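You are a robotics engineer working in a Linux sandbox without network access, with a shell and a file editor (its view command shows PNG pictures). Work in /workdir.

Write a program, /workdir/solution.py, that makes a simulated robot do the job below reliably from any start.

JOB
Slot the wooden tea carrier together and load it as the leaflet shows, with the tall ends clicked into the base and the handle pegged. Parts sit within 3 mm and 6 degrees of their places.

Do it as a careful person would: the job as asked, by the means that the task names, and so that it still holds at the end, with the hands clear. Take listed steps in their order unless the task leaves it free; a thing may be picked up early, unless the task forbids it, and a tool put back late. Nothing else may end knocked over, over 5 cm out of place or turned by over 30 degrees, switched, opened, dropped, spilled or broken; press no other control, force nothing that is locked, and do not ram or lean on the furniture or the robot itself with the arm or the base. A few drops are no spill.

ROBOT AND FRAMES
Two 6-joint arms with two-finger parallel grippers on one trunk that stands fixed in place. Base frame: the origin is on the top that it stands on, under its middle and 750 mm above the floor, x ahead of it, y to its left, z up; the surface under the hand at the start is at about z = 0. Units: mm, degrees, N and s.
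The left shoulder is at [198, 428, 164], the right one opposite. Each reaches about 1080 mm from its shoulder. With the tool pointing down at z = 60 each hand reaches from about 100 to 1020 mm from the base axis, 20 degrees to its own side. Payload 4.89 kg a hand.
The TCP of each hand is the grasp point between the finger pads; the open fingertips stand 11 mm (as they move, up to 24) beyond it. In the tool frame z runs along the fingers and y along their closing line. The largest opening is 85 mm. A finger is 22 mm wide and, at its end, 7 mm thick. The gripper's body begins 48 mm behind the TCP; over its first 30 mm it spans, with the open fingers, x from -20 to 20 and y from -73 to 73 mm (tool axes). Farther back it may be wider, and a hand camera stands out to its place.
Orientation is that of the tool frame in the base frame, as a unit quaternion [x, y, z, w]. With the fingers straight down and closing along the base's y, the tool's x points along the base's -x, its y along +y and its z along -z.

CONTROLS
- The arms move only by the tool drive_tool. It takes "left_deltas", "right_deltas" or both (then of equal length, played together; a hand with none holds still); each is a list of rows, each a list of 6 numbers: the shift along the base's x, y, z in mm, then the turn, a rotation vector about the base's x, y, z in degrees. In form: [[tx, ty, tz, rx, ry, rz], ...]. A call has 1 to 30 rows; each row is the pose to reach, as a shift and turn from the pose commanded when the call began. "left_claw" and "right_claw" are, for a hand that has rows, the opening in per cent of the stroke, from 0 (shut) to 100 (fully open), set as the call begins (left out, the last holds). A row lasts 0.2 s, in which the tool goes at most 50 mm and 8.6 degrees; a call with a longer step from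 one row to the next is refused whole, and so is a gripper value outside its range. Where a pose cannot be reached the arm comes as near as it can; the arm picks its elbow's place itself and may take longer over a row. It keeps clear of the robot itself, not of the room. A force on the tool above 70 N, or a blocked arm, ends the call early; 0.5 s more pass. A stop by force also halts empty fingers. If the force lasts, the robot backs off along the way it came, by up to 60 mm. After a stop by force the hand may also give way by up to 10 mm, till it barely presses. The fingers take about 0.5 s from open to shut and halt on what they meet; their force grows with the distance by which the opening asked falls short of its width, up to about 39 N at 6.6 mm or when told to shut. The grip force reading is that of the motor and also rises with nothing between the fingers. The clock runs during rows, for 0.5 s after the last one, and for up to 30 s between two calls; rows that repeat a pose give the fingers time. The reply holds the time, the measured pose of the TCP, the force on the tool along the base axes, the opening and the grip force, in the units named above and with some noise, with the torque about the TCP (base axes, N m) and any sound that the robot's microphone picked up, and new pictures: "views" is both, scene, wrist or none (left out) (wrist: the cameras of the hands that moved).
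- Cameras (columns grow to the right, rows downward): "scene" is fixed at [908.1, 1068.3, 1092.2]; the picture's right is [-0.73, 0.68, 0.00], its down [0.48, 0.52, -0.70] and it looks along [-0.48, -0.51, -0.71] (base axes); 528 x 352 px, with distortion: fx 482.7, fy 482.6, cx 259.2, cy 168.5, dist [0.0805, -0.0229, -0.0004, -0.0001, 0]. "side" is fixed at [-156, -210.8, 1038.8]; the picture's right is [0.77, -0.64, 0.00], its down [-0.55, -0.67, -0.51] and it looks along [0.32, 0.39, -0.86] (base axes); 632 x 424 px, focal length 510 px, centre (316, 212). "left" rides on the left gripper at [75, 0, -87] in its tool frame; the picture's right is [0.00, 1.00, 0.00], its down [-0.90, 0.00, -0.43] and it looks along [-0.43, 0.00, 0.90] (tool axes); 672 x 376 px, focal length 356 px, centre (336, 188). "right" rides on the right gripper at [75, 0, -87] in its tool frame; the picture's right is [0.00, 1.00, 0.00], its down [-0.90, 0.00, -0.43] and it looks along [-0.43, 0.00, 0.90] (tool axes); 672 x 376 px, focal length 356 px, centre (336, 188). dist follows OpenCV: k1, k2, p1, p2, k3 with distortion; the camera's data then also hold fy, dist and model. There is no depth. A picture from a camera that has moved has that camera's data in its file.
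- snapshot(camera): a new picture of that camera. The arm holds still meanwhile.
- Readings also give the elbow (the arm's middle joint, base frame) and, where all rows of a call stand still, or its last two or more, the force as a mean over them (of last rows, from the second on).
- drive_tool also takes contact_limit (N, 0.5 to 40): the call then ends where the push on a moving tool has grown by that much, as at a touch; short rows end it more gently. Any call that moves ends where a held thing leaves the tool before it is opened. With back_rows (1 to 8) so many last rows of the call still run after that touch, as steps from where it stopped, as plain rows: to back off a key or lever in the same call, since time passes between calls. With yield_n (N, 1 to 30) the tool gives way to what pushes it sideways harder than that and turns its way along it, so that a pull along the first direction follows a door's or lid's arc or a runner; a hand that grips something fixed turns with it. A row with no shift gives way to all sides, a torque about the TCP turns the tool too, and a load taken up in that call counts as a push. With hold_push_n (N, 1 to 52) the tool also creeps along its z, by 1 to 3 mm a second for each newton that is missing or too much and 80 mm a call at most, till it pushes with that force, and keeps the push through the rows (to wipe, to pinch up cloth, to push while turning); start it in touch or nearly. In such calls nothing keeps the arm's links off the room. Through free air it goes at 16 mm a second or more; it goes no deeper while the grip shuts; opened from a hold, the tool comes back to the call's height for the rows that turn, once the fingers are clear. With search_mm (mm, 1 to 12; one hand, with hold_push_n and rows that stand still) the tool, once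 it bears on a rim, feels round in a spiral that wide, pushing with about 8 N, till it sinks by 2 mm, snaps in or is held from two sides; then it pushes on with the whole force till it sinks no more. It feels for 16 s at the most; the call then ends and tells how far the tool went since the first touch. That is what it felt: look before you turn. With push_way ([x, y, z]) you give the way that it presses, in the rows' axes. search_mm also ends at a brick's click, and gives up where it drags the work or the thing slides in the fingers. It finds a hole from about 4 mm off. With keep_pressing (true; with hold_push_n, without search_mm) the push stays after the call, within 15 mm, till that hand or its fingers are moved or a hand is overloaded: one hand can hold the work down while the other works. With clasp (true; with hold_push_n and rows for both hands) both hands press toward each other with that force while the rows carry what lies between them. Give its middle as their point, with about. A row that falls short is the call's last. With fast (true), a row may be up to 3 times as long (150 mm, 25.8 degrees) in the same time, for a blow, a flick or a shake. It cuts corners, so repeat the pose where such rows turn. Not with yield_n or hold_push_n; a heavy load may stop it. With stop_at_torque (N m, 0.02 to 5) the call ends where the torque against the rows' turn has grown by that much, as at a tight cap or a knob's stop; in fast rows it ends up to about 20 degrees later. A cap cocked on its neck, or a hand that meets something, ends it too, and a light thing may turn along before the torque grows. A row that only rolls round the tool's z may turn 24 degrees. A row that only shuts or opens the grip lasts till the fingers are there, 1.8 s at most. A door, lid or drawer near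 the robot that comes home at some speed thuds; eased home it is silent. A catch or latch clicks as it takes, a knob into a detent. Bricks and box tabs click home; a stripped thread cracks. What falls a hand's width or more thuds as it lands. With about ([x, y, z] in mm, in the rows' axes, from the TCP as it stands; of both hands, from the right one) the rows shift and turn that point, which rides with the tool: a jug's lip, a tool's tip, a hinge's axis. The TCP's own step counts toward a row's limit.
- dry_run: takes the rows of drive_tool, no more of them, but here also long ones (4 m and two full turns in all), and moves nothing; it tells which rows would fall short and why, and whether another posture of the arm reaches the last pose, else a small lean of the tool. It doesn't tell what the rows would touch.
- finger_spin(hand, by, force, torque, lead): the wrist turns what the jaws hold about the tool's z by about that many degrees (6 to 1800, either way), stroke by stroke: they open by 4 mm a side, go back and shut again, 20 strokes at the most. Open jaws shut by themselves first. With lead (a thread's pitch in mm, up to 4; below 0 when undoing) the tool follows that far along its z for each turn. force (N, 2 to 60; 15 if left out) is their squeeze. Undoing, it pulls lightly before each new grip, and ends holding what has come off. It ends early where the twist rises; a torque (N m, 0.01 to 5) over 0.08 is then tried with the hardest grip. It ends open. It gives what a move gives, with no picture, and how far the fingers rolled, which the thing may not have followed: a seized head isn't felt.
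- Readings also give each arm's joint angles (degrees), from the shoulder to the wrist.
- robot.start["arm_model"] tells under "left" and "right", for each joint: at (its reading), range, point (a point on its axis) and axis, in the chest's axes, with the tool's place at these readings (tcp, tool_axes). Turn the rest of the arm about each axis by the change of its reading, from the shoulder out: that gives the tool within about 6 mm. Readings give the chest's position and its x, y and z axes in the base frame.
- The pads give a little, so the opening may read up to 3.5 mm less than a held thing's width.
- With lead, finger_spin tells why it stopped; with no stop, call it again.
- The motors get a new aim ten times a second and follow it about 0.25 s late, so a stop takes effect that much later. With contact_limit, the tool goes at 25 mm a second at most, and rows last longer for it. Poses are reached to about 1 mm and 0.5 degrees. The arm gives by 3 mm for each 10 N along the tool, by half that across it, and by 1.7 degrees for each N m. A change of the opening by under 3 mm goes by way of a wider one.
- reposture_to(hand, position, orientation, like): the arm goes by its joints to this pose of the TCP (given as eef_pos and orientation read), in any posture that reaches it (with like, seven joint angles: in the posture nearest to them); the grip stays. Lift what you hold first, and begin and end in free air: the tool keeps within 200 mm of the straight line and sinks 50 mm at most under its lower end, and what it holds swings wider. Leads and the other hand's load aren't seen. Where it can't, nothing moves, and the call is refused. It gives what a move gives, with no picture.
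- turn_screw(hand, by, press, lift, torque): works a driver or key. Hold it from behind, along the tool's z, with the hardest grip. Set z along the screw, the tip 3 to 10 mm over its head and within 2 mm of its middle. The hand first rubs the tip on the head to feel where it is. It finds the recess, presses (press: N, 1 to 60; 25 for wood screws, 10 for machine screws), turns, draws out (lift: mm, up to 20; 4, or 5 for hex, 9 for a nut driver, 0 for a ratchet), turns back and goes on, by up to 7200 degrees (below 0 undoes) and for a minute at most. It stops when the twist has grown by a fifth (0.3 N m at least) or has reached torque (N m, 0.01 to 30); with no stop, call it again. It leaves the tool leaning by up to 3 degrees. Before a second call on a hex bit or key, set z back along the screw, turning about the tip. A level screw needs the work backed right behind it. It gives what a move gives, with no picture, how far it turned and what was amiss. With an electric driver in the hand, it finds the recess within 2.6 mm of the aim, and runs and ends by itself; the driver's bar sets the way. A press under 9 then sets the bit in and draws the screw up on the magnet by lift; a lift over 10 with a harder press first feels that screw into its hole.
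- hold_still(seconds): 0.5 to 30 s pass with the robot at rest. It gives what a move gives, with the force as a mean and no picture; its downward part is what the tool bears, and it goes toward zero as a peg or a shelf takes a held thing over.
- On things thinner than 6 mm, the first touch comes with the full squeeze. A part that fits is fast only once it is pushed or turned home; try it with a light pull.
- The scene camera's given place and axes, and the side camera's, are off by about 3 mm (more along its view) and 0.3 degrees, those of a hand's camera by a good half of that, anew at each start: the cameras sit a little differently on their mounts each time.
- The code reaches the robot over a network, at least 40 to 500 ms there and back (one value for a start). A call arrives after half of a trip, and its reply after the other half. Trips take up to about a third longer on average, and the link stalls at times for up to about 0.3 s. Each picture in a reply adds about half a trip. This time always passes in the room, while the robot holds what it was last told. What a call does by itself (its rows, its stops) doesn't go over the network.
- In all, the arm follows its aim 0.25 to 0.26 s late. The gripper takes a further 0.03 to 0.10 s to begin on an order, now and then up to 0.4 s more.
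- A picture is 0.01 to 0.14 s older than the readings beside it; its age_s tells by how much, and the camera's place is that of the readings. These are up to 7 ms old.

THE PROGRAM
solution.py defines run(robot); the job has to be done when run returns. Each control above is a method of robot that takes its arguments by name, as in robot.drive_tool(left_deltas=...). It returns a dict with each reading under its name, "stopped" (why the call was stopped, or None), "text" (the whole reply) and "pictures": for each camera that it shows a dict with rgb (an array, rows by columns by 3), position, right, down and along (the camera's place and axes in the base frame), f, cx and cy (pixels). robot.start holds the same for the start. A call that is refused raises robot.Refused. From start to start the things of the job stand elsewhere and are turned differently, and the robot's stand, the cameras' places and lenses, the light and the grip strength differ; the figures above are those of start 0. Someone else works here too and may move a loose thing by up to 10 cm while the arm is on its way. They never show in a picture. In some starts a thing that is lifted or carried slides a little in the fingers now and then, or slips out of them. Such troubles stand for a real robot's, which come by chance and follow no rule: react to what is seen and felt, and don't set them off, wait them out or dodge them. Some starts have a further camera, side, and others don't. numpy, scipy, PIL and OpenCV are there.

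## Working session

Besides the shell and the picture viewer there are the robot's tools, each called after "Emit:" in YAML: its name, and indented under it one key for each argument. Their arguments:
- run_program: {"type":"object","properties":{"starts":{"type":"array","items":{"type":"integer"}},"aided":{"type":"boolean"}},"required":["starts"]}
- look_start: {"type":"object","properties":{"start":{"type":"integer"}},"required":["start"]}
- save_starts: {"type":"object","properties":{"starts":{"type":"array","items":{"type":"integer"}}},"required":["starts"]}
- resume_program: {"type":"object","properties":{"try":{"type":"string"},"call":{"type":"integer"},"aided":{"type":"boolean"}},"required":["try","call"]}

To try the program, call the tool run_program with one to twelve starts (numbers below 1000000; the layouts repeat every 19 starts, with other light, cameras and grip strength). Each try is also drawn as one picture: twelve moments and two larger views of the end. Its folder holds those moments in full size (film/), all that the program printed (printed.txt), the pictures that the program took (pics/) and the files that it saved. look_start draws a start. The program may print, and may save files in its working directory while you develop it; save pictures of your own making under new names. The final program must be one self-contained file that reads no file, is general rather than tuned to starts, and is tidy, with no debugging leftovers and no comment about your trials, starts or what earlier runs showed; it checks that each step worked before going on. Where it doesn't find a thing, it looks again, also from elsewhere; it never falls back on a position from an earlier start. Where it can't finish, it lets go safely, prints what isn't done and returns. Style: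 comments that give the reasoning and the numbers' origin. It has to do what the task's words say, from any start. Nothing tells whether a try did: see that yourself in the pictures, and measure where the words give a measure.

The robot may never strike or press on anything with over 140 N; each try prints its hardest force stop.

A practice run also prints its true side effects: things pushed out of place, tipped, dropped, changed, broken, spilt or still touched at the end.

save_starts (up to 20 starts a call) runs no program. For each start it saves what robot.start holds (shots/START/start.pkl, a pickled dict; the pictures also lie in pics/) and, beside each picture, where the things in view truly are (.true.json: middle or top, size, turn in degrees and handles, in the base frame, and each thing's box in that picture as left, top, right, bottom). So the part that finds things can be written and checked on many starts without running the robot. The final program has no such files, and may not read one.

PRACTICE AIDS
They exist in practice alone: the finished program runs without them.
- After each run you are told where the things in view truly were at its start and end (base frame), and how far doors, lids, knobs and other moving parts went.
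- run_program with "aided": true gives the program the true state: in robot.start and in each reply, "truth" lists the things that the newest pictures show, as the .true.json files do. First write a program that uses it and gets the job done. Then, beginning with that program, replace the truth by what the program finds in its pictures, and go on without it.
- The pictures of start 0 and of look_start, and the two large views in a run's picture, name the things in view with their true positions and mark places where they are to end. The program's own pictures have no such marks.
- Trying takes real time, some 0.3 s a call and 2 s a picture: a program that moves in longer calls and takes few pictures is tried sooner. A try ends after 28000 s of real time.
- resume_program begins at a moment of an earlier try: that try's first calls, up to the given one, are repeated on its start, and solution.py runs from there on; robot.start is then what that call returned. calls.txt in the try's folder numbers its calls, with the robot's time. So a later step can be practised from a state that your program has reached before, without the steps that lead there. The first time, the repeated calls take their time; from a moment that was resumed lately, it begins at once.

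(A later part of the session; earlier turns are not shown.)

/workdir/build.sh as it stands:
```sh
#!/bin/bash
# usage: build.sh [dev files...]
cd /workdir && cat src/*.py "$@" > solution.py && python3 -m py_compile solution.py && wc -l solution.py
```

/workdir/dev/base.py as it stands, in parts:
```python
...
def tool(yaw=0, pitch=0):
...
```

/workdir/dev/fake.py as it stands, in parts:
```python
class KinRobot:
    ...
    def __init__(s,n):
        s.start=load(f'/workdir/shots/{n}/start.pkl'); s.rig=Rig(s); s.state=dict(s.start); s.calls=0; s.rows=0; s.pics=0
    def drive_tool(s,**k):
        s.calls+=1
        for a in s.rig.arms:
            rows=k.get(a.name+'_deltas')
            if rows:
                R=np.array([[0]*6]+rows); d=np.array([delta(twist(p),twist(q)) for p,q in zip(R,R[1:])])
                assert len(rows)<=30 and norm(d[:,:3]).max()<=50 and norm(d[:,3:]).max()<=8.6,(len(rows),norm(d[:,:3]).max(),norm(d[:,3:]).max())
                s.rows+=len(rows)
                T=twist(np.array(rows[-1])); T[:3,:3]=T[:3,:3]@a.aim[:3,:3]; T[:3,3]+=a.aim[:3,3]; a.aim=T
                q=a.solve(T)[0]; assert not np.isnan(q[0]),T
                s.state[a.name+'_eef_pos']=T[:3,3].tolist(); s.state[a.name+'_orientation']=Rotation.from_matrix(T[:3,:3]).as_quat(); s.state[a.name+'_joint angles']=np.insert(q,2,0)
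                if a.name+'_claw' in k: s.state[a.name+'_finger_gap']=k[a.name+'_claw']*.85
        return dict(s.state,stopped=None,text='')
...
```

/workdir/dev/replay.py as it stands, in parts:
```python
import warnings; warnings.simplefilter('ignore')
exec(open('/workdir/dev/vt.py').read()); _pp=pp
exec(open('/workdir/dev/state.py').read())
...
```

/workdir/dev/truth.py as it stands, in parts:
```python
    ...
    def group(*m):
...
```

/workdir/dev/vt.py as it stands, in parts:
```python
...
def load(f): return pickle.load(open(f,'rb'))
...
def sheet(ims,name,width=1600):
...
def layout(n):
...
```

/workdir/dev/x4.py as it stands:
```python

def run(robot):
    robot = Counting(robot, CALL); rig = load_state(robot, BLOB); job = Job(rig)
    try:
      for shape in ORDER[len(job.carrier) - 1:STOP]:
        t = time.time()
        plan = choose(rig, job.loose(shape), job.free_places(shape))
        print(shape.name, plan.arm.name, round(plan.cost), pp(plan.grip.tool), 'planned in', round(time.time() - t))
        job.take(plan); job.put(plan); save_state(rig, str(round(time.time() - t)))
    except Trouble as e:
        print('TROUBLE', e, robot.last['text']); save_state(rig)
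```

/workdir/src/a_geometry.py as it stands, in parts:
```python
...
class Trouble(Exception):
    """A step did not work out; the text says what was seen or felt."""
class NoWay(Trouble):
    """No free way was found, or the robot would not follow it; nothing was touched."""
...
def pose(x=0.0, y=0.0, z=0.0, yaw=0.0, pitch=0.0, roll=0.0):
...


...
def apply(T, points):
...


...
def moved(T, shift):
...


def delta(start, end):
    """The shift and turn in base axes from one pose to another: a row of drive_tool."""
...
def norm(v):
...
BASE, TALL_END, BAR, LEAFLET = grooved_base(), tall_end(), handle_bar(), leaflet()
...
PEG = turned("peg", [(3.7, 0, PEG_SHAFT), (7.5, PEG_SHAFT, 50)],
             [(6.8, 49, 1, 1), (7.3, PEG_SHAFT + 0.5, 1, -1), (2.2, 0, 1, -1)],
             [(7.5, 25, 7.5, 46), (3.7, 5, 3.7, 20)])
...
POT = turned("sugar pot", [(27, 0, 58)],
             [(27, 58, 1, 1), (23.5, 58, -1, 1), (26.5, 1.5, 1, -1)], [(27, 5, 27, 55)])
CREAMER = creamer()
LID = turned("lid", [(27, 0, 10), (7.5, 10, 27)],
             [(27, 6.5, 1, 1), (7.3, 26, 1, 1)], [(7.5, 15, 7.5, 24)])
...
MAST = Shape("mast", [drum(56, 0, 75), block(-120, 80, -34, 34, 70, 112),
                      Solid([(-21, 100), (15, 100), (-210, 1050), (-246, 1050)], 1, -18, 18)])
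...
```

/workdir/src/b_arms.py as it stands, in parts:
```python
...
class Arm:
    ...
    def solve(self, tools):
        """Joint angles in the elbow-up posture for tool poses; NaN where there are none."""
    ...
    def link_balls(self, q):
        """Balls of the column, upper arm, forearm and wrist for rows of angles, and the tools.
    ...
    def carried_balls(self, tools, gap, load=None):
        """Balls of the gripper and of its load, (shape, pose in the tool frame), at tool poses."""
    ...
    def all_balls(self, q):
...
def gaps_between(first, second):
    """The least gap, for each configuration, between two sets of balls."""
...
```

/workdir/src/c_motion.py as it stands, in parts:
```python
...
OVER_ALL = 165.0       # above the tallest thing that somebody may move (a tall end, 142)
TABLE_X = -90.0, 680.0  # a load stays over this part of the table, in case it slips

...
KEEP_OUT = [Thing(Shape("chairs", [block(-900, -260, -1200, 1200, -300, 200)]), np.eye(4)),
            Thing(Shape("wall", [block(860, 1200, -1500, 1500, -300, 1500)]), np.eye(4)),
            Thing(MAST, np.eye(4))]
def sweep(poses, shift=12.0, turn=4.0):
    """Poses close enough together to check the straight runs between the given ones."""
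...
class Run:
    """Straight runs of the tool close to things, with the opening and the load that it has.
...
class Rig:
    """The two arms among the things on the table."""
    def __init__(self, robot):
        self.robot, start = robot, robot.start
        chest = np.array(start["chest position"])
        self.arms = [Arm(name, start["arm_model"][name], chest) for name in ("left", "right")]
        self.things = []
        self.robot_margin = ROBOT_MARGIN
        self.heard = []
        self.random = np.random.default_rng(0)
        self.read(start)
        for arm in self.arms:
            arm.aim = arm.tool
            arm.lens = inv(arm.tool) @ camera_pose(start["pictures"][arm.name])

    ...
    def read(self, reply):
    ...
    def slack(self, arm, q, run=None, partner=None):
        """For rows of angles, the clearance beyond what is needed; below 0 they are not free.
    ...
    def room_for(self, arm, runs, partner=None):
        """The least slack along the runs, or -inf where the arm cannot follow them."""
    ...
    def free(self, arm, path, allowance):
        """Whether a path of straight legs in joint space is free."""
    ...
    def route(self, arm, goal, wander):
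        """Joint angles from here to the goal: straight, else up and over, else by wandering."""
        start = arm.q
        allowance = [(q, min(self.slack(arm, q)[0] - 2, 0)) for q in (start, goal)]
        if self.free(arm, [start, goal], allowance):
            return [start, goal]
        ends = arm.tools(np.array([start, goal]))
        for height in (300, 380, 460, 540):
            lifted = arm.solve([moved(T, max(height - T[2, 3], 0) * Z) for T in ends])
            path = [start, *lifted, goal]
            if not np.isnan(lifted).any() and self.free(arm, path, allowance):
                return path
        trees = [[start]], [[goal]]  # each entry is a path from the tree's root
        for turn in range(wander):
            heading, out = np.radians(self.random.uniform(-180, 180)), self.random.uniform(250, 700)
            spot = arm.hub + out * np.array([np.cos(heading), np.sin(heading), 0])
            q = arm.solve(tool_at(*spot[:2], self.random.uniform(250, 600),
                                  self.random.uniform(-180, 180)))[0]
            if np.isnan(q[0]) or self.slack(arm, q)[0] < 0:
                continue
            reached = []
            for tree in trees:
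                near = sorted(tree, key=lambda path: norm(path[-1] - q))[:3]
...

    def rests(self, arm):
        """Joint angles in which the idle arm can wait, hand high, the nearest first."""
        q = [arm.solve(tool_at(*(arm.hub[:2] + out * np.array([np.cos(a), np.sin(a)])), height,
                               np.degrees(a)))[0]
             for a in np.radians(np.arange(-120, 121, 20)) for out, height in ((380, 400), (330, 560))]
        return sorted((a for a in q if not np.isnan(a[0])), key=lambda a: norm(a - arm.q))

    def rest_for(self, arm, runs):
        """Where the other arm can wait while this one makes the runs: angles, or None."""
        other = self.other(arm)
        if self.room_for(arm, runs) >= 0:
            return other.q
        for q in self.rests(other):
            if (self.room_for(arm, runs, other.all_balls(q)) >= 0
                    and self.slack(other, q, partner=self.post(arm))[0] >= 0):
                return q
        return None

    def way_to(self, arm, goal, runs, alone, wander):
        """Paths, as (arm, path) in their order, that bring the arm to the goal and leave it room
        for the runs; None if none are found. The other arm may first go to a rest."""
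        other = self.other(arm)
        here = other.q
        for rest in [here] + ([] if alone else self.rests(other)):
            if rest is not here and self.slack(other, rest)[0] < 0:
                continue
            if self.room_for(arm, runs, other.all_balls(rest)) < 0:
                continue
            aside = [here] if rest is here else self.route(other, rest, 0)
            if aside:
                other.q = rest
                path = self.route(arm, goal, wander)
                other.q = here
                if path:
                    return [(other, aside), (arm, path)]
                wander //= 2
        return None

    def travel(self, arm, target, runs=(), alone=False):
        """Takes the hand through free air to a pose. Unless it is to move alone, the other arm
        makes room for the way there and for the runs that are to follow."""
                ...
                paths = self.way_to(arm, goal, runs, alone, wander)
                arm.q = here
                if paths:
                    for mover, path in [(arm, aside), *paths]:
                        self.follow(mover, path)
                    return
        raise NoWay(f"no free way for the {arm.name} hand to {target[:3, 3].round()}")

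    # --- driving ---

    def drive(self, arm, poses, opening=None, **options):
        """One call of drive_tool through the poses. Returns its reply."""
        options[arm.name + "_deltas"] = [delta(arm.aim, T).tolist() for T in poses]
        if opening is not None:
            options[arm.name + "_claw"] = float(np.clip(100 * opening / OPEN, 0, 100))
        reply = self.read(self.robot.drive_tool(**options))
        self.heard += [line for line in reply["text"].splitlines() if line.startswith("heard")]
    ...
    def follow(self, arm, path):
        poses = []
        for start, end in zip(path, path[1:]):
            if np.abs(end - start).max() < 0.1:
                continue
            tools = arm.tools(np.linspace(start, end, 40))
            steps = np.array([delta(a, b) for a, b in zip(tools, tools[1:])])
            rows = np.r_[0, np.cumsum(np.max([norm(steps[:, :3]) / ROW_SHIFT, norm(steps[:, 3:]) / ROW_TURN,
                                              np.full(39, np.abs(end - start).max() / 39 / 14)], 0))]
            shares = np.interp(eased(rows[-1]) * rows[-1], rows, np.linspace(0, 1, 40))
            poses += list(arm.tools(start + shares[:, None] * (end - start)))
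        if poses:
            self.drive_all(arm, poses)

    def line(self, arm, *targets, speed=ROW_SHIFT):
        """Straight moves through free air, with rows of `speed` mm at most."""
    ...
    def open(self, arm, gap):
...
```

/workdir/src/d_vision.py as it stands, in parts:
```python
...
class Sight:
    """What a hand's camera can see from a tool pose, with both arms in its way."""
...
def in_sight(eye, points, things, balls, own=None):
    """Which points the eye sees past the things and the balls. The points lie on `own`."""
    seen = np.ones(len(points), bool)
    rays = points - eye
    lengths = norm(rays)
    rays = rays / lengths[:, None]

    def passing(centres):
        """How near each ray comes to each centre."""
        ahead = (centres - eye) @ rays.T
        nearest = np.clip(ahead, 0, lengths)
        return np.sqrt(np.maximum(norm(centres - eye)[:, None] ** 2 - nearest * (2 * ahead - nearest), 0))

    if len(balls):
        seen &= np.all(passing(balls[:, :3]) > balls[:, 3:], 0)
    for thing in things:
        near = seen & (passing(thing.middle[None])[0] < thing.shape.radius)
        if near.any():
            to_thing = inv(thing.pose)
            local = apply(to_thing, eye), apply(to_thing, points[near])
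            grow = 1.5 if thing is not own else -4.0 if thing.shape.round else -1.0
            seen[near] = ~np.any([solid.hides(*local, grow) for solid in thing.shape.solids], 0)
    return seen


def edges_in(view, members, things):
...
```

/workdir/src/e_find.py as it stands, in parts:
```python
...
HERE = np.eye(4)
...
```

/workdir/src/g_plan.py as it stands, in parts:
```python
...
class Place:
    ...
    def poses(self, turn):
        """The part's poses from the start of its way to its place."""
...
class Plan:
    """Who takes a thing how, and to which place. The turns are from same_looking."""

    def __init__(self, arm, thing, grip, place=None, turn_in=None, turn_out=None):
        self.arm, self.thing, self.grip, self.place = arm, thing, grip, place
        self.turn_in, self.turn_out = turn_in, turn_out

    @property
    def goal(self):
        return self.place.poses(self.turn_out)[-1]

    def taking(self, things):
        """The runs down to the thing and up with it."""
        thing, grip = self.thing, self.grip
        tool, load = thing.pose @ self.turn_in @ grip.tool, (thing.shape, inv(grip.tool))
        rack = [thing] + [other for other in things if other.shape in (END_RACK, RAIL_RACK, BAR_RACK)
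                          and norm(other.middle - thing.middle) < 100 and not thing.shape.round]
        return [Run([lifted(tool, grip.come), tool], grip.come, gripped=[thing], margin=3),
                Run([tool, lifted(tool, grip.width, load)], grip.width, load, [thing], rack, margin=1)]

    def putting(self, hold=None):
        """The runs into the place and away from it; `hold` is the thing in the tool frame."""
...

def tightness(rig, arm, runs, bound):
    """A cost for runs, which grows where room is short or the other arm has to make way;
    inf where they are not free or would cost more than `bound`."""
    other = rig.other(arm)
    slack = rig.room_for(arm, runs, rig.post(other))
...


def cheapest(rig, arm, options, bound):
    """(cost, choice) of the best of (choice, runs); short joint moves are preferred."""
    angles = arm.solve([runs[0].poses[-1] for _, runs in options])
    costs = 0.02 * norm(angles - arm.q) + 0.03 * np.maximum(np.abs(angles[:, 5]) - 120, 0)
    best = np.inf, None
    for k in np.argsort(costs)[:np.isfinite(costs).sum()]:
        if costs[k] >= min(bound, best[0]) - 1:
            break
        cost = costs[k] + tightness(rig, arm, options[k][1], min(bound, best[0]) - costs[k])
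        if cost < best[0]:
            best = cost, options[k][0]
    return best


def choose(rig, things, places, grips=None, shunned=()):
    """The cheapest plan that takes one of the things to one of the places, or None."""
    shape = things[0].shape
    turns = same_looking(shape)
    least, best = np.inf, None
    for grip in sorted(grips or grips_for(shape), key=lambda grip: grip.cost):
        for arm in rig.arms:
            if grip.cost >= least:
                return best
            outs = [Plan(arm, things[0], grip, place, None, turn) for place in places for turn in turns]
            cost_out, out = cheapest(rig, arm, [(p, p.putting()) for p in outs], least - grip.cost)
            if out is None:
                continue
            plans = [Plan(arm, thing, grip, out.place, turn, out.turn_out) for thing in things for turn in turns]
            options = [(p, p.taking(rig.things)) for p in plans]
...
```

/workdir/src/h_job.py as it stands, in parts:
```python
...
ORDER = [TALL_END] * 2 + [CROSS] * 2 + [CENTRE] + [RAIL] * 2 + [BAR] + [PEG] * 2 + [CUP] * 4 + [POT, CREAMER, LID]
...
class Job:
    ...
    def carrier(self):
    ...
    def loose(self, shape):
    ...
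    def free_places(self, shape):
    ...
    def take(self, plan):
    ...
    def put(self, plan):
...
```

```bash
cd /workdir && python3 - <<'E'
s=open('src/c_motion.py').read()
s=s.replace('''TABLE_X = -90.0''','''TUCKED = -20, 55, 35, 90, 0  # the joints after the first: the hand 640 high, 220 from the column
TABLE_X = -90.0''')
old=s[s.index('        ends = arm.tools(np.array([start, goal]))'):s.index('        trees = [[start]]')]
s=s.replace(old,'''        ends = arm.tools(np.array([start, goal]))
        detours = [arm.solve([moved(T, max(height - T[2, 3], 0) * Z) for T in ends])
                   for height in (300, 380, 460, 540)]
        detours += [[np.r_[start[0], goal[1:]]], [np.r_[goal[0], start[1:]]]]
        for detour in detours:
            path = [start, *detour, goal]
            if not np.isnan(detour).any() and self.free(arm, path, allowance):
                return path
''')
s=s.replace('''"""Joint angles from here to the goal: straight, else up and over, else by wandering."""''','''"""Joint angles from here to the goal: straight, else up and over, else with the swing of
        the first joint apart, else by wandering."""''')
old=s[s.index('    def rests(self, arm):'):s.index('    # --- driving ---')]
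s=s.replace(old,'''    def rests(self, arm):
        """Joint angles in which the idle arm can wait, the nearest first."""
        swings = sorted(range(-160, 161, 16), key=lambda swing: abs(swing - arm.q[0]))
        return [np.r_[swing, TUCKED] for swing in swings]

    def rests_for(self, arm, runs):
        """Yields the other arm's rests that leave this one room for the runs."""
        other = self.other(arm)
        links, tools = arm.link_balls(np.vstack([arm.solve(sweep(run.poses, 30, 10)) for run in runs]))
        balls = [np.concatenate([*links, *arm.carried_balls(tools, max(run.gap for run in runs))], 1)]
        balls += [arm.carried_balls(sweep(run.poses, 30, 10), run.gap, run.load)[1] for run in runs]
        for q in self.rests(other):
            partner = other.all_balls(q)
            if (all(gaps_between(some, partner).min() > self.robot_margin + 2 for some in balls)
                    and self.slack(other, q, partner=self.post(arm))[0] >= 0):
                yield q

    def way_to(self, arm, goal, rests, wander):
        """(arm, path) for the other arm to one of its rests, and for this one to the goal."""
        other = self.other(arm)
        here = other.q
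        for rest in rests:
            if rest is here or self.slack(other, rest)[0] >= 0:
                aside = [here] if rest is here else self.route(other, rest, wander // 4)
                if aside:
                    other.q = rest
                    path = self.route(arm, goal, wander)
                    other.q = here
                    if path:
                        return [(other, aside), (arm, path)]
                wander //= 2
        return None

    def travel(self, arm, target, runs=(), alone=False):
        """Takes the hand through free air to a pose. Unless it is to move alone, the other arm
        is tucked away where it leaves room for the way there and for the runs that follow."""
        goal, here = arm.solve(target)[0], arm.q
        runs = [*runs, Run([target], arm.gap, arm.load)]
        if self.room_for(arm, runs, None if alone else self.post(self.other(arm))) < 0:
            raise NoWay(f"no room for the {arm.name} hand at {target[:3, 3].round()}")
        rests = [self.other(arm).q] if alone else list(self.rests_for(arm, runs))
        # An arm that stands in the other's way steps aside first: low if it has a load to keep.
        low = (-10, 95, 85, 90, here[5]) if arm.held else TUCKED
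        steps = [] if alone else [np.r_[here[0] + swing, low] for swing in (0, -30, 30, -60, 60)]
        for step, wander in [(here, 0), *((q, 0) for q in steps), (here, 120)]:
            if step is here or abs(step[0]) < 160 and self.slack(arm, step)[0] >= 0:
                aside = [here] if step is here else self.route(arm, step, 0)
                arm.q = step
                paths = aside and self.way_to(arm, goal, rests, wander)
                arm.q = here
                if paths:
                    for mover, path in [(arm, aside), *paths]:
                        self.follow(mover, path)
                    return
        raise NoWay(f"no free way for the {arm.name} hand to {target[:3, 3].round()}")

''')
s=s.replace("if np.abs(end - start).max() < 0.1:","if np.abs(end - start).max() < 0.6:")
open('src/c_motion.py','w').write(s)

s=open('src/g_plan.py').read()
old=s[s.index('def tightness('):s.index('def choose(')]
s=s.replace(old,'''def cheapest(rig, arm, options, bound):
    """(cost, choice) of the best of (choice, runs) below a bound, or (inf, None). Short joint
    moves are preferred, and room to spare."""
    def tightness(slack):
        return np.where(slack < 0, np.inf, 2.5 * np.maximum(8 - slack, 0))

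    post, best = rig.post(rig.other(arm)), (np.inf, None)
    angles = arm.solve([runs[0].poses[-1] for _, runs in options])
    costs = 0.02 * norm(angles - arm.q) + 0.03 * np.maximum(np.abs(angles[:, 5]) - 120, 0)
    live = np.flatnonzero(costs < bound)
    # The runs' common end tells the least that each can cost; they share their openings and load.
    least = np.full(len(options), np.inf)
    if len(live):
        ends = np.min([rig.slack(arm, angles[live], run, post) for run in options[0][1]], 0)
        least[live] = costs[live] + tightness(ends)
    for k in np.argsort(least):
        if least[k] >= min(bound, best[0] - 3):
            break
        choice, runs = options[k]
        cost = costs[k] + tightness(rig.room_for(arm, runs, post))
        if cost < min(bound, best[0]) and any(True for _ in rig.rests_for(arm, runs)):
            best = cost, choice
    return best


''')
old=s[s.index('            plans = [Plan(arm, thing, grip, out.place'):]
s=s.replace(old,'''            for thing in things:
                plans = [Plan(arm, thing, grip, out.place, turn, out.turn_out) for turn in turns]
                options = [(plan, plan.taking(rig.things)) for plan in plans if not any(
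                    arm is who and norm(delta(tool, plan.grasp)) < 20 for who, tool in shunned)]
                cost_in, plan = cheapest(rig, arm, options, least - grip.cost - cost_out) if options else (0, None)
                if plan:
                    least, best = grip.cost + cost_out + cost_in, plan
                    best.cost = least
    return best
''')
s=s.replace('''    def taking(self, things):''','''    @property
    def grasp(self):
        return self.thing.pose @ self.turn_in @ self.grip.tool

    def taking(self, things):''')
s=s.replace("tool, load = thing.pose @ self.turn_in @ grip.tool, (thing","tool, load = self.grasp, (thing")
open('src/g_plan.py','w').write(s)
E
cat > dev/k1.py <<'E'
"whole job on the kinematic stand-in, with seeing and feeling left out"
import warnings; warnings.simplefilter('ignore')
exec(open('/workdir/dev/vt.py').read()); exec(open('/workdir/dev/fake.py').read())
def shot(*a): pass
class KinEyes(Eyes):
    def look(s,arm):
        s.robot.pics+=1
        return Sight(arm,s.rig.other(arm),arm.tool,arm.q,s.robot.start['pictures'][arm.name])
    def confirm(s,*a,**k): return True
def fit(*a,**k): pass
def support(*a,**k): return 1
class KinJob(Job):
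    def measure(s,*a): pass
    def check(s,*a): pass
    def lower(s,plan): s.rig.line(plan.arm,plan.putting(plan.arm.grip)[0].poses[-1]); return True
    slide=peg=lower
_print=print
def print(*a,**k): pass
for n in map(int,sys.argv[1:]):
    rb=KinRobot(n); rig=Rig(rb); rig.things=layout(n); job=KinJob(rig); job.eyes=KinEyes(rig)
    for a in rig.arms: rig.line(a,moved(a.tool,(420-a.tool[2,3])*Z))
    out=[]; t0=time.time(); tp=0
    for sh in ORDER:
        t=time.time(); loose,places=job.loose(sh),job.free_places(sh); p=choose(rig,loose,places); tp+=time.time()-t
        try:
            if p is None: raise Trouble('no plan')
            rb.width=p.grip.width; job.take(p); job.put(p); out.append(f'{sh.name[:3]}:{p.arm.name[0]}{p.cost:.0f}')
        except Trouble as e:
            out.append(f'<<{sh.name.upper()}: {e}>>'); u=p.thing if p else loose[0]; u.pose=(p.place if p else places[0]).poses(HERE)[-1]
            for a in rig.arms: a.held=None
            if u in u.group: u.group.remove(u)
            job.carrier.append(u); u.group=job.carrier
    _print(n,f'{time.time()-t0:.0f}s plan {tp:.0f}s calls {rb.calls} rows {rb.rows} pics {rb.pics}',' '.join(out),flush=True)
E
sed -i "s/s.state\[a.name+'_finger_gap'\]=k\[a.name+'_claw'\]\*.85/s.state[a.name+'_finger_gap']=k[a.name+'_claw']*.85 or s.width/" dev/fake.py
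export OMP_NUM_THREADS=1 OPENBLAS_NUM_THREADS=1; timeout 500 python3 dev/k1.py 0
```

```text
Traceback (most recent call last):
  File "/workdir/dev/k1.py", line 27, in <module>
    rb.width=p.grip.width; job.take(p); job.put(p); out.append(f'{sh.name[:3]}:{p.arm.name[0]}{p.cost:.0f}')
                                        ~~~~~~~^^^
  File "<string>", line 1961, in put
AttributeError: 'KinRobot' object has no attribute 'n'
```

```bash
cd /workdir && sed -i 's/s.calls=0; s.rows=0/s.n=s.calls=0; s.rows=0/' dev/fake.py; export OMP_NUM_THREADS=1 OPENBLAS_NUM_THREADS=1; timeout 500 python3 dev/k1.py 0; ./build.sh dev/state.py dev/blob.py dev/x4.py; (nohup python3 dev/k1.py 1 2 3 4 5 6 7 8 9 10 11 12 13 14 15 16 17 18 > /tmp/k1.txt 2>&1 &)
```

```text
0 25s plan 16s calls 244 rows 1575 pics 101 tal:l5 tal:l2 cro:l24 cro:l23 cen:r16 sid:r16 sid:r16 han:l10 peg:l21 peg:r25 cup:r12 cup:r11 cup:r11 cup:r12 sug:r36 cre:l5 lid:l22
2039 solution.py
```

Emit:
resume_program:
  try: "021_start0"
  call: 361
  aided: true

```text
start 0: the program ran to its end; ended at 884 s after 110 calls; force stops 0; side effects: carrier pot is still touched; picture: runs/024_start0/film.png
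truly, at the start (base frame, mm): grooved base middle [302.0, 192.0, 9.0], turned -91.0 degrees; cross board middle [357.0, 466.0, 31.0], turned -101.0 degrees; cross board middle [350.0, 427.0, 31.0], turned -101.0 degrees; centre board middle [400.0, -144.0, 26.0], turned -91.0 degrees; side rail middle [440.0, -145.0, 26.0], turned -91.0 degrees; side rail middle [480.0, -146.0, 26.0], turned -91.0 degrees; handle bar middle [335.0, 623.0, 31.0], turned 0.0 degrees; locking peg middle [192.0, 395.0, 25.0], turned 162.0 degrees; locking peg middle [148.0, 664.0, 25.0], turned -89.0 degrees; flowered tea cup middle [62.0, 114.0, 34.0], turned 114.0 degrees; flowered tea cup middle [150.0, -116.0, 34.0], turned 163.0 degrees; flowered tea cup middle [103.0, 213.0, 34.0], turned 177.0 degrees; flowered tea cup middle [290.0, -8.0, 34.0], turned 3.0 degrees; steel creamer middle [177.0, -272.0, 37.0], turned -113.0 degrees; blue sugar pot middle [311.0, -220.0, 29.0], turned 146.0 degrees; blue pot lid middle [70.0, 561.0, 14.0], turned -144.0 degrees
truly, at the end (base frame, mm): grooved base middle [302.0, 193.0, 9.0], turned -91.0 degrees; cross board middle [302.0, 231.0, 34.0], turned -91.0 degrees; cross board middle [301.0, 155.0, 34.0], turned -91.0 degrees; centre board middle [301.0, 193.0, 39.0], turned -91.0 degrees; side rail middle [228.0, 193.0, 39.0], turned -91.0 degrees; side rail middle [376.0, 192.0, 39.0], turned -91.0 degrees; handle bar middle [302.0, 193.0, 122.0], turned -91.0 degrees; locking peg middle [303.0, 323.0, 130.0], turned 72.0 degrees; locking peg middle [301.0, 63.0, 130.0], turned 152.0 degrees; flowered tea cup middle [266.0, 268.0, 52.0], turned 58.0 degrees; flowered tea cup middle [264.0, 119.0, 52.0], turned 178.0 degrees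; flowered tea cup middle [340.0, 267.0, 52.0], turned 102.0 degrees; flowered tea cup middle [339.0, 117.0, 52.0], turned -90.0 degrees; steel creamer middle [177.0, -272.0, 37.0], turned -113.0 degrees; blue sugar pot middle [310.0, -220.0, 29.0], turned 146.0 degrees; blue pot lid middle [70.0, 561.0, 14.0], turned -144.0 degrees
cup right 11 [  0.   24.6  74.   -0.    0.  180. ] planned in 2
hold off [ 0.59  0.14  0.02  0.23  0.11 -0.14] 6.1
  part [-0.2 -1.  -0.1 -0.  -0.3 -0. ] 0.57
  touch True [-0.62 -0.02  0.52 -0.11 -0.01 -0.28] []
  pushed [-0.62 -0.02  0.52 -0.11 -0.01 -0.28] []
  sits [-0.02  0.21  0.6   0.02  0.14 -0.51] 0.83
[state 387 59]
cup right 11 [  0.   24.6  74.   -0.    0.  180. ] planned in 1
hold off [-0.75  0.2  -0.28  0.26  0.02  0.  ] 5.8
  part [ 1.1 -0.3  2.7 -0.1 -0.5 -0. ] 0.45
  touch True [-0.09  0.17 -2.08 -0.06  0.11  0.03] []
  pushed [-0.09  0.17 -2.08 -0.06  0.11  0.03] []
  sits [ 0.33  0.91  0.82 -0.08  0.03 -0.54] 0.79
[state 414 45]
cup right 12 [  0.   24.6  74.  180.    0.  180. ] planned in 1
hold off [-0.22  0.69 -0.18 -0.37 -0.18  0.07] 5.9
  part [-0.2 -0.6  0.  -0.1 -0.  -0. ] 0.47
  touch True [ 0.33  0.28  0.23 -0.3  -0.29  0.  ] []
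  pushed [ 0.33  0.28  0.23 -0.3  -0.29  0.  ] []
  sits [-0.86  1.99  0.5   0.09  0.49 -0.01] 0.78
[state 441 50]
cup right 13 [  0.   24.6  74.  180.    0.  180. ] planned in 0
hold off [-0.09  0.17  1.12 -0.08 -0.08 -0.16] 5.9
  part [ 2.7  0.7  3.6 -0.1 -1.3  0. ] 0.62
  touch True [ 0.32  0.62  2.01 -0.07  0.05  0.02] []
  pushed [ 0.32  0.62  2.01 -0.07  0.05  0.02] []
  sits [ 0.53  0.57  0.47 -0.06  0.35 -0.31] 0.84
[state 464 44]
sugar pot right 36 [  0.   23.9  64.  180.  -30.  180. ] planned in 1
TROUBLE touched time_s: 883.5
left_eef_pos: [141.6, 211.5, 641.9]
left_orientation: [0.276, 0.961, 0.002, -0.001]
left_force: [0.4, 1.2, 0.7]
left_wrist_torque: [0.01, -0.01, 0.01]
left_finger_gap: 24.5
left_grip_force: 0.1
left_joint angles: [32.1, -19.9, 0.0, 55.0, 34.9, 90.2, 0.1]
left_elbow: [-69.4, 491.8, 562.5]
right_eef_pos: [309.1, -196.7, 74.2]
right_orientation: [0.002, 0.966, 0.0, -0.26]
right_force: [0.8, -0.1, 1.1]
right_wrist_torque: [0.0, 0.02, 0.02]
right_finger_gap: 21.9
right_grip_force: 0.3
right_joint angles: [13.0, 3.6, 0.0, 127.1, 101.2, 83.5, 11.5]
right_elbow: [82.8, -406.2, 590.8]
right joints allow a turn about the tool's z of: [160.0, -180.0]
chest position: [-0.0, 0.1, 164.2]
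chest axes: [[1.0, 0.0, 0.0], [0.0, 1.0, 0.0], [0.0, 0.0, 1.0]]
stopped in row 5 (right hand): the force on the tool changed by as much as was asked; the commanded pose now lies on the row's line, as far along as the tool got
[state 471 ]
```

```bash
cd /workdir && sleep 420; cat /tmp/k1.txt | sed -E 's/ calls [0-9]+ rows [0-9]+ pics [0-9]+//'
```

```text
1 26s plan 18s tal:l3 tal:l3 cro:l22 cro:l22 cen:r18 sid:r16 sid:r16 han:r7 peg:r19 peg:r23 cup:r12 cup:r11 cup:r13 cup:l14 sug:r39 <<CREAMER: no plan>> lid:l6
2 25s plan 17s tal:r3 tal:l3 cro:l23 cro:l23 cen:r17 sid:r16 sid:r16 han:l22 peg:l21 peg:r25 cup:r12 cup:r11 cup:r11 cup:r22 sug:r36 cre:r5 lid:r2
3 21s plan 13s tal:r2 tal:l6 cro:l25 cro:l25 cen:r16 sid:r16 sid:r16 han:l9 peg:l20 peg:r23 cup:r12 cup:r11 cup:r12 cup:r12 sug:l37 cre:l3 lid:l2
4 18s plan 12s tal:r4 tal:l3 cro:l23 cro:l23 cen:r16 sid:r16 sid:r16 han:l10 peg:l19 peg:l20 cup:l13 cup:l11 cup:l13 cup:l24 sug:r37 cre:l8 lid:r6
5 20s plan 14s tal:l3 tal:l3 cro:l22 cro:l23 cen:r17 sid:r16 sid:r16 han:l8 peg:r21 peg:r21 cup:r13 cup:r11 cup:r11 cup:l14 sug:r55 cre:r5 lid:r16
6 18s plan 11s tal:l3 tal:l2 cro:l23 cro:l23 cen:r16 sid:r16 sid:r16 han:l13 peg:l19 peg:l21 cup:l12 cup:l10 cup:l11 cup:l11 sug:l38 cre:l31 lid:r6
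7 17s plan 11s tal:l5 tal:l2 cro:l24 cro:l24 cen:r16 sid:r16 sid:r16 han:l9 peg:l21 peg:l22 cup:l12 cup:l10 cup:l11 cup:l11 sug:l37 cre:l3 lid:r6
8 61s plan 11s tal:l3 tal:l9 <<CROSS BOARD: no free way for the left hand to [345. 432. 190.]>> <<CROSS BOARD: no free way for the left hand to [345. 472. 190.]>> cen:l17 sid:r17 sid:r16 <<HANDLE BAR: no plan>> peg:r19 <<PEG: no plan>> cup:r12 cup:r10 cup:r11 cup:r12 sug:r36 <<CREAMER: no plan>> lid:r4
9 37s plan 11s tal:r3 tal:l6 cro:l23 cro:l23 cen:r17 sid:r16 sid:r17 han:l8 peg:l20 peg:l22 cup:l12 cup:l11 cup:l11 cup:r14 sug:r36 cre:r5 lid:r2
10 17s plan 12s tal:l5 tal:l2 cro:l23 cro:l23 cen:r16 sid:r16 sid:r16 han:l10 peg:l20 peg:l22 cup:l12 cup:l11 cup:l11 cup:l30 sug:l35 cre:l4 <<LID: no plan>>
11 37s plan 12s tal:r4 <<TALL END: no plan>> cro:r22 cro:r28 cen:r18 sid:r16 sid:r16 <<HANDLE BAR: no plan>> <<PEG: no free way for the left hand to [275. 619. 189.]>> <<PEG: no plan>> cup:r11 cup:r10 cup:r11 cup:r11 sug:r37 cre:l9 lid:r6
12 18s plan 11s tal:l5 tal:l2 cro:l23 cro:l23 cen:r16 sid:r16 sid:r16 han:l9 peg:l19 peg:r23 cup:r12 cup:r10 cup:r12 cup:r12 sug:r36 cre:r5 lid:l7
13 20s plan 13s tal:l3 tal:l2 cro:l23 cro:l23 cen:r17 sid:r16 sid:r17 <<HANDLE BAR: no plan>> peg:r20 <<PEG: no plan>> cup:r12 cup:r11 cup:r12 cup:r21 sug:r38 cre:l7 lid:l3
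14 21s plan 13s tal:r3 tal:l6 cro:l24 cro:l24 cen:r17 sid:r16 sid:r17 han:l9 peg:r21 peg:r22 cup:r12 cup:r11 cup:r12 cup:r11 sug:r35 cre:l6 lid:l11
15 18s plan 12s tal:l5 tal:l2 cro:l23 cro:l23 cen:r16 sid:r16 sid:r16 han:l10 peg:l19 peg:r22 cup:r11 cup:r10 cup:r11 cup:r12 sug:r35 <<CREAMER: no plan>> lid:l8
16 63s plan 15s tal:r4 tal:l10 cro:r24 cro:l27 cen:r19 sid:r16 sid:r17 han:l9 peg:r21 peg:r22 cup:r12 cup:r11 cup:r11 cup:l29 sug:l37 cre:l4 lid:l5
17 25s plan 15s tal:l3 tal:l2 cro:l23 cro:l23 cen:r17 sid:r16 sid:r17 han:r22 peg:r20 peg:r24 cup:r12 cup:r11 cup:r11 cup:l14 <<SUGAR POT: no plan>> cre:r14 lid:l7
18 23s plan 15s tal:r3 tal:l5 cro:l25 cro:l25 cen:r16 sid:r16 sid:r16 han:l9 peg:l20 peg:r22 cup:r12 cup:r11 cup:r11 cup:r11 sug:r35 cre:r7 lid:r2
```

```bash
cd /workdir && cat > dev/map.py <<'E'
exec(open('/workdir/dev/vt.py').read())
def top_map(things,s=.42,title='',balls=()):
    W,H=int(1500*s),int(900*s); im=np.full((H,W,3),255,np.uint8)
    def P(p): p=np.atleast_2d(p); return np.c_[(850-p[:,1])*s,(720-p[:,0])*s].round().astype(np.int32)
    for t in things+[KEEP_OUT[2]]:
        for so in t.shape.solids[:1 if t.shape is MAST else 9]:
            cv2.polylines(im,[cv2.convexHull(P(apply(t.pose,so.corners)))],True,{TALL_END:(0,0,255),PEG:(0,0,255),BAR:(0,140,0),POT:(255,0,0),LID:(255,100,0),CREAMER:(255,0,255)}.get(t.shape,(0,0,0)))
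        if t.shape is CREAMER: cv2.line(im,tuple(P(t.middle)[0]),tuple(P(apply(t.pose,(40,0,0)))[0]),(255,0,255))
        if t.shape in (PEG,LID,POT): cv2.putText(im,t.name[:3],tuple(P(t.middle)[0]+(8,0)),0,.35,(0,0,0))
    for y in (-420,420):
        cv2.circle(im,tuple(P([60,y])[0]),int(77*s),(128,128,128),-1); cv2.circle(im,tuple(P([60,y])[0]),int(205*s),(200,200,200))
    for b in balls: cv2.circle(im,tuple(P(b)[0]),int(b[3]*s),(0,160,255))
    cv2.putText(im,title,(5,20),0,.7,(0,0,0)); cv2.rectangle(im,(0,0),(W-1,H-1),(0,0,0)); return im
if __name__=='__main__' and len(sys.argv)>1: sheet([top_map(layout(int(n)),title=n) for n in sys.argv[1:]],'a',1920)
E
python3 dev/map.py 8 10 11 13 17 16 2 5 15
```

```text
(no output)
```

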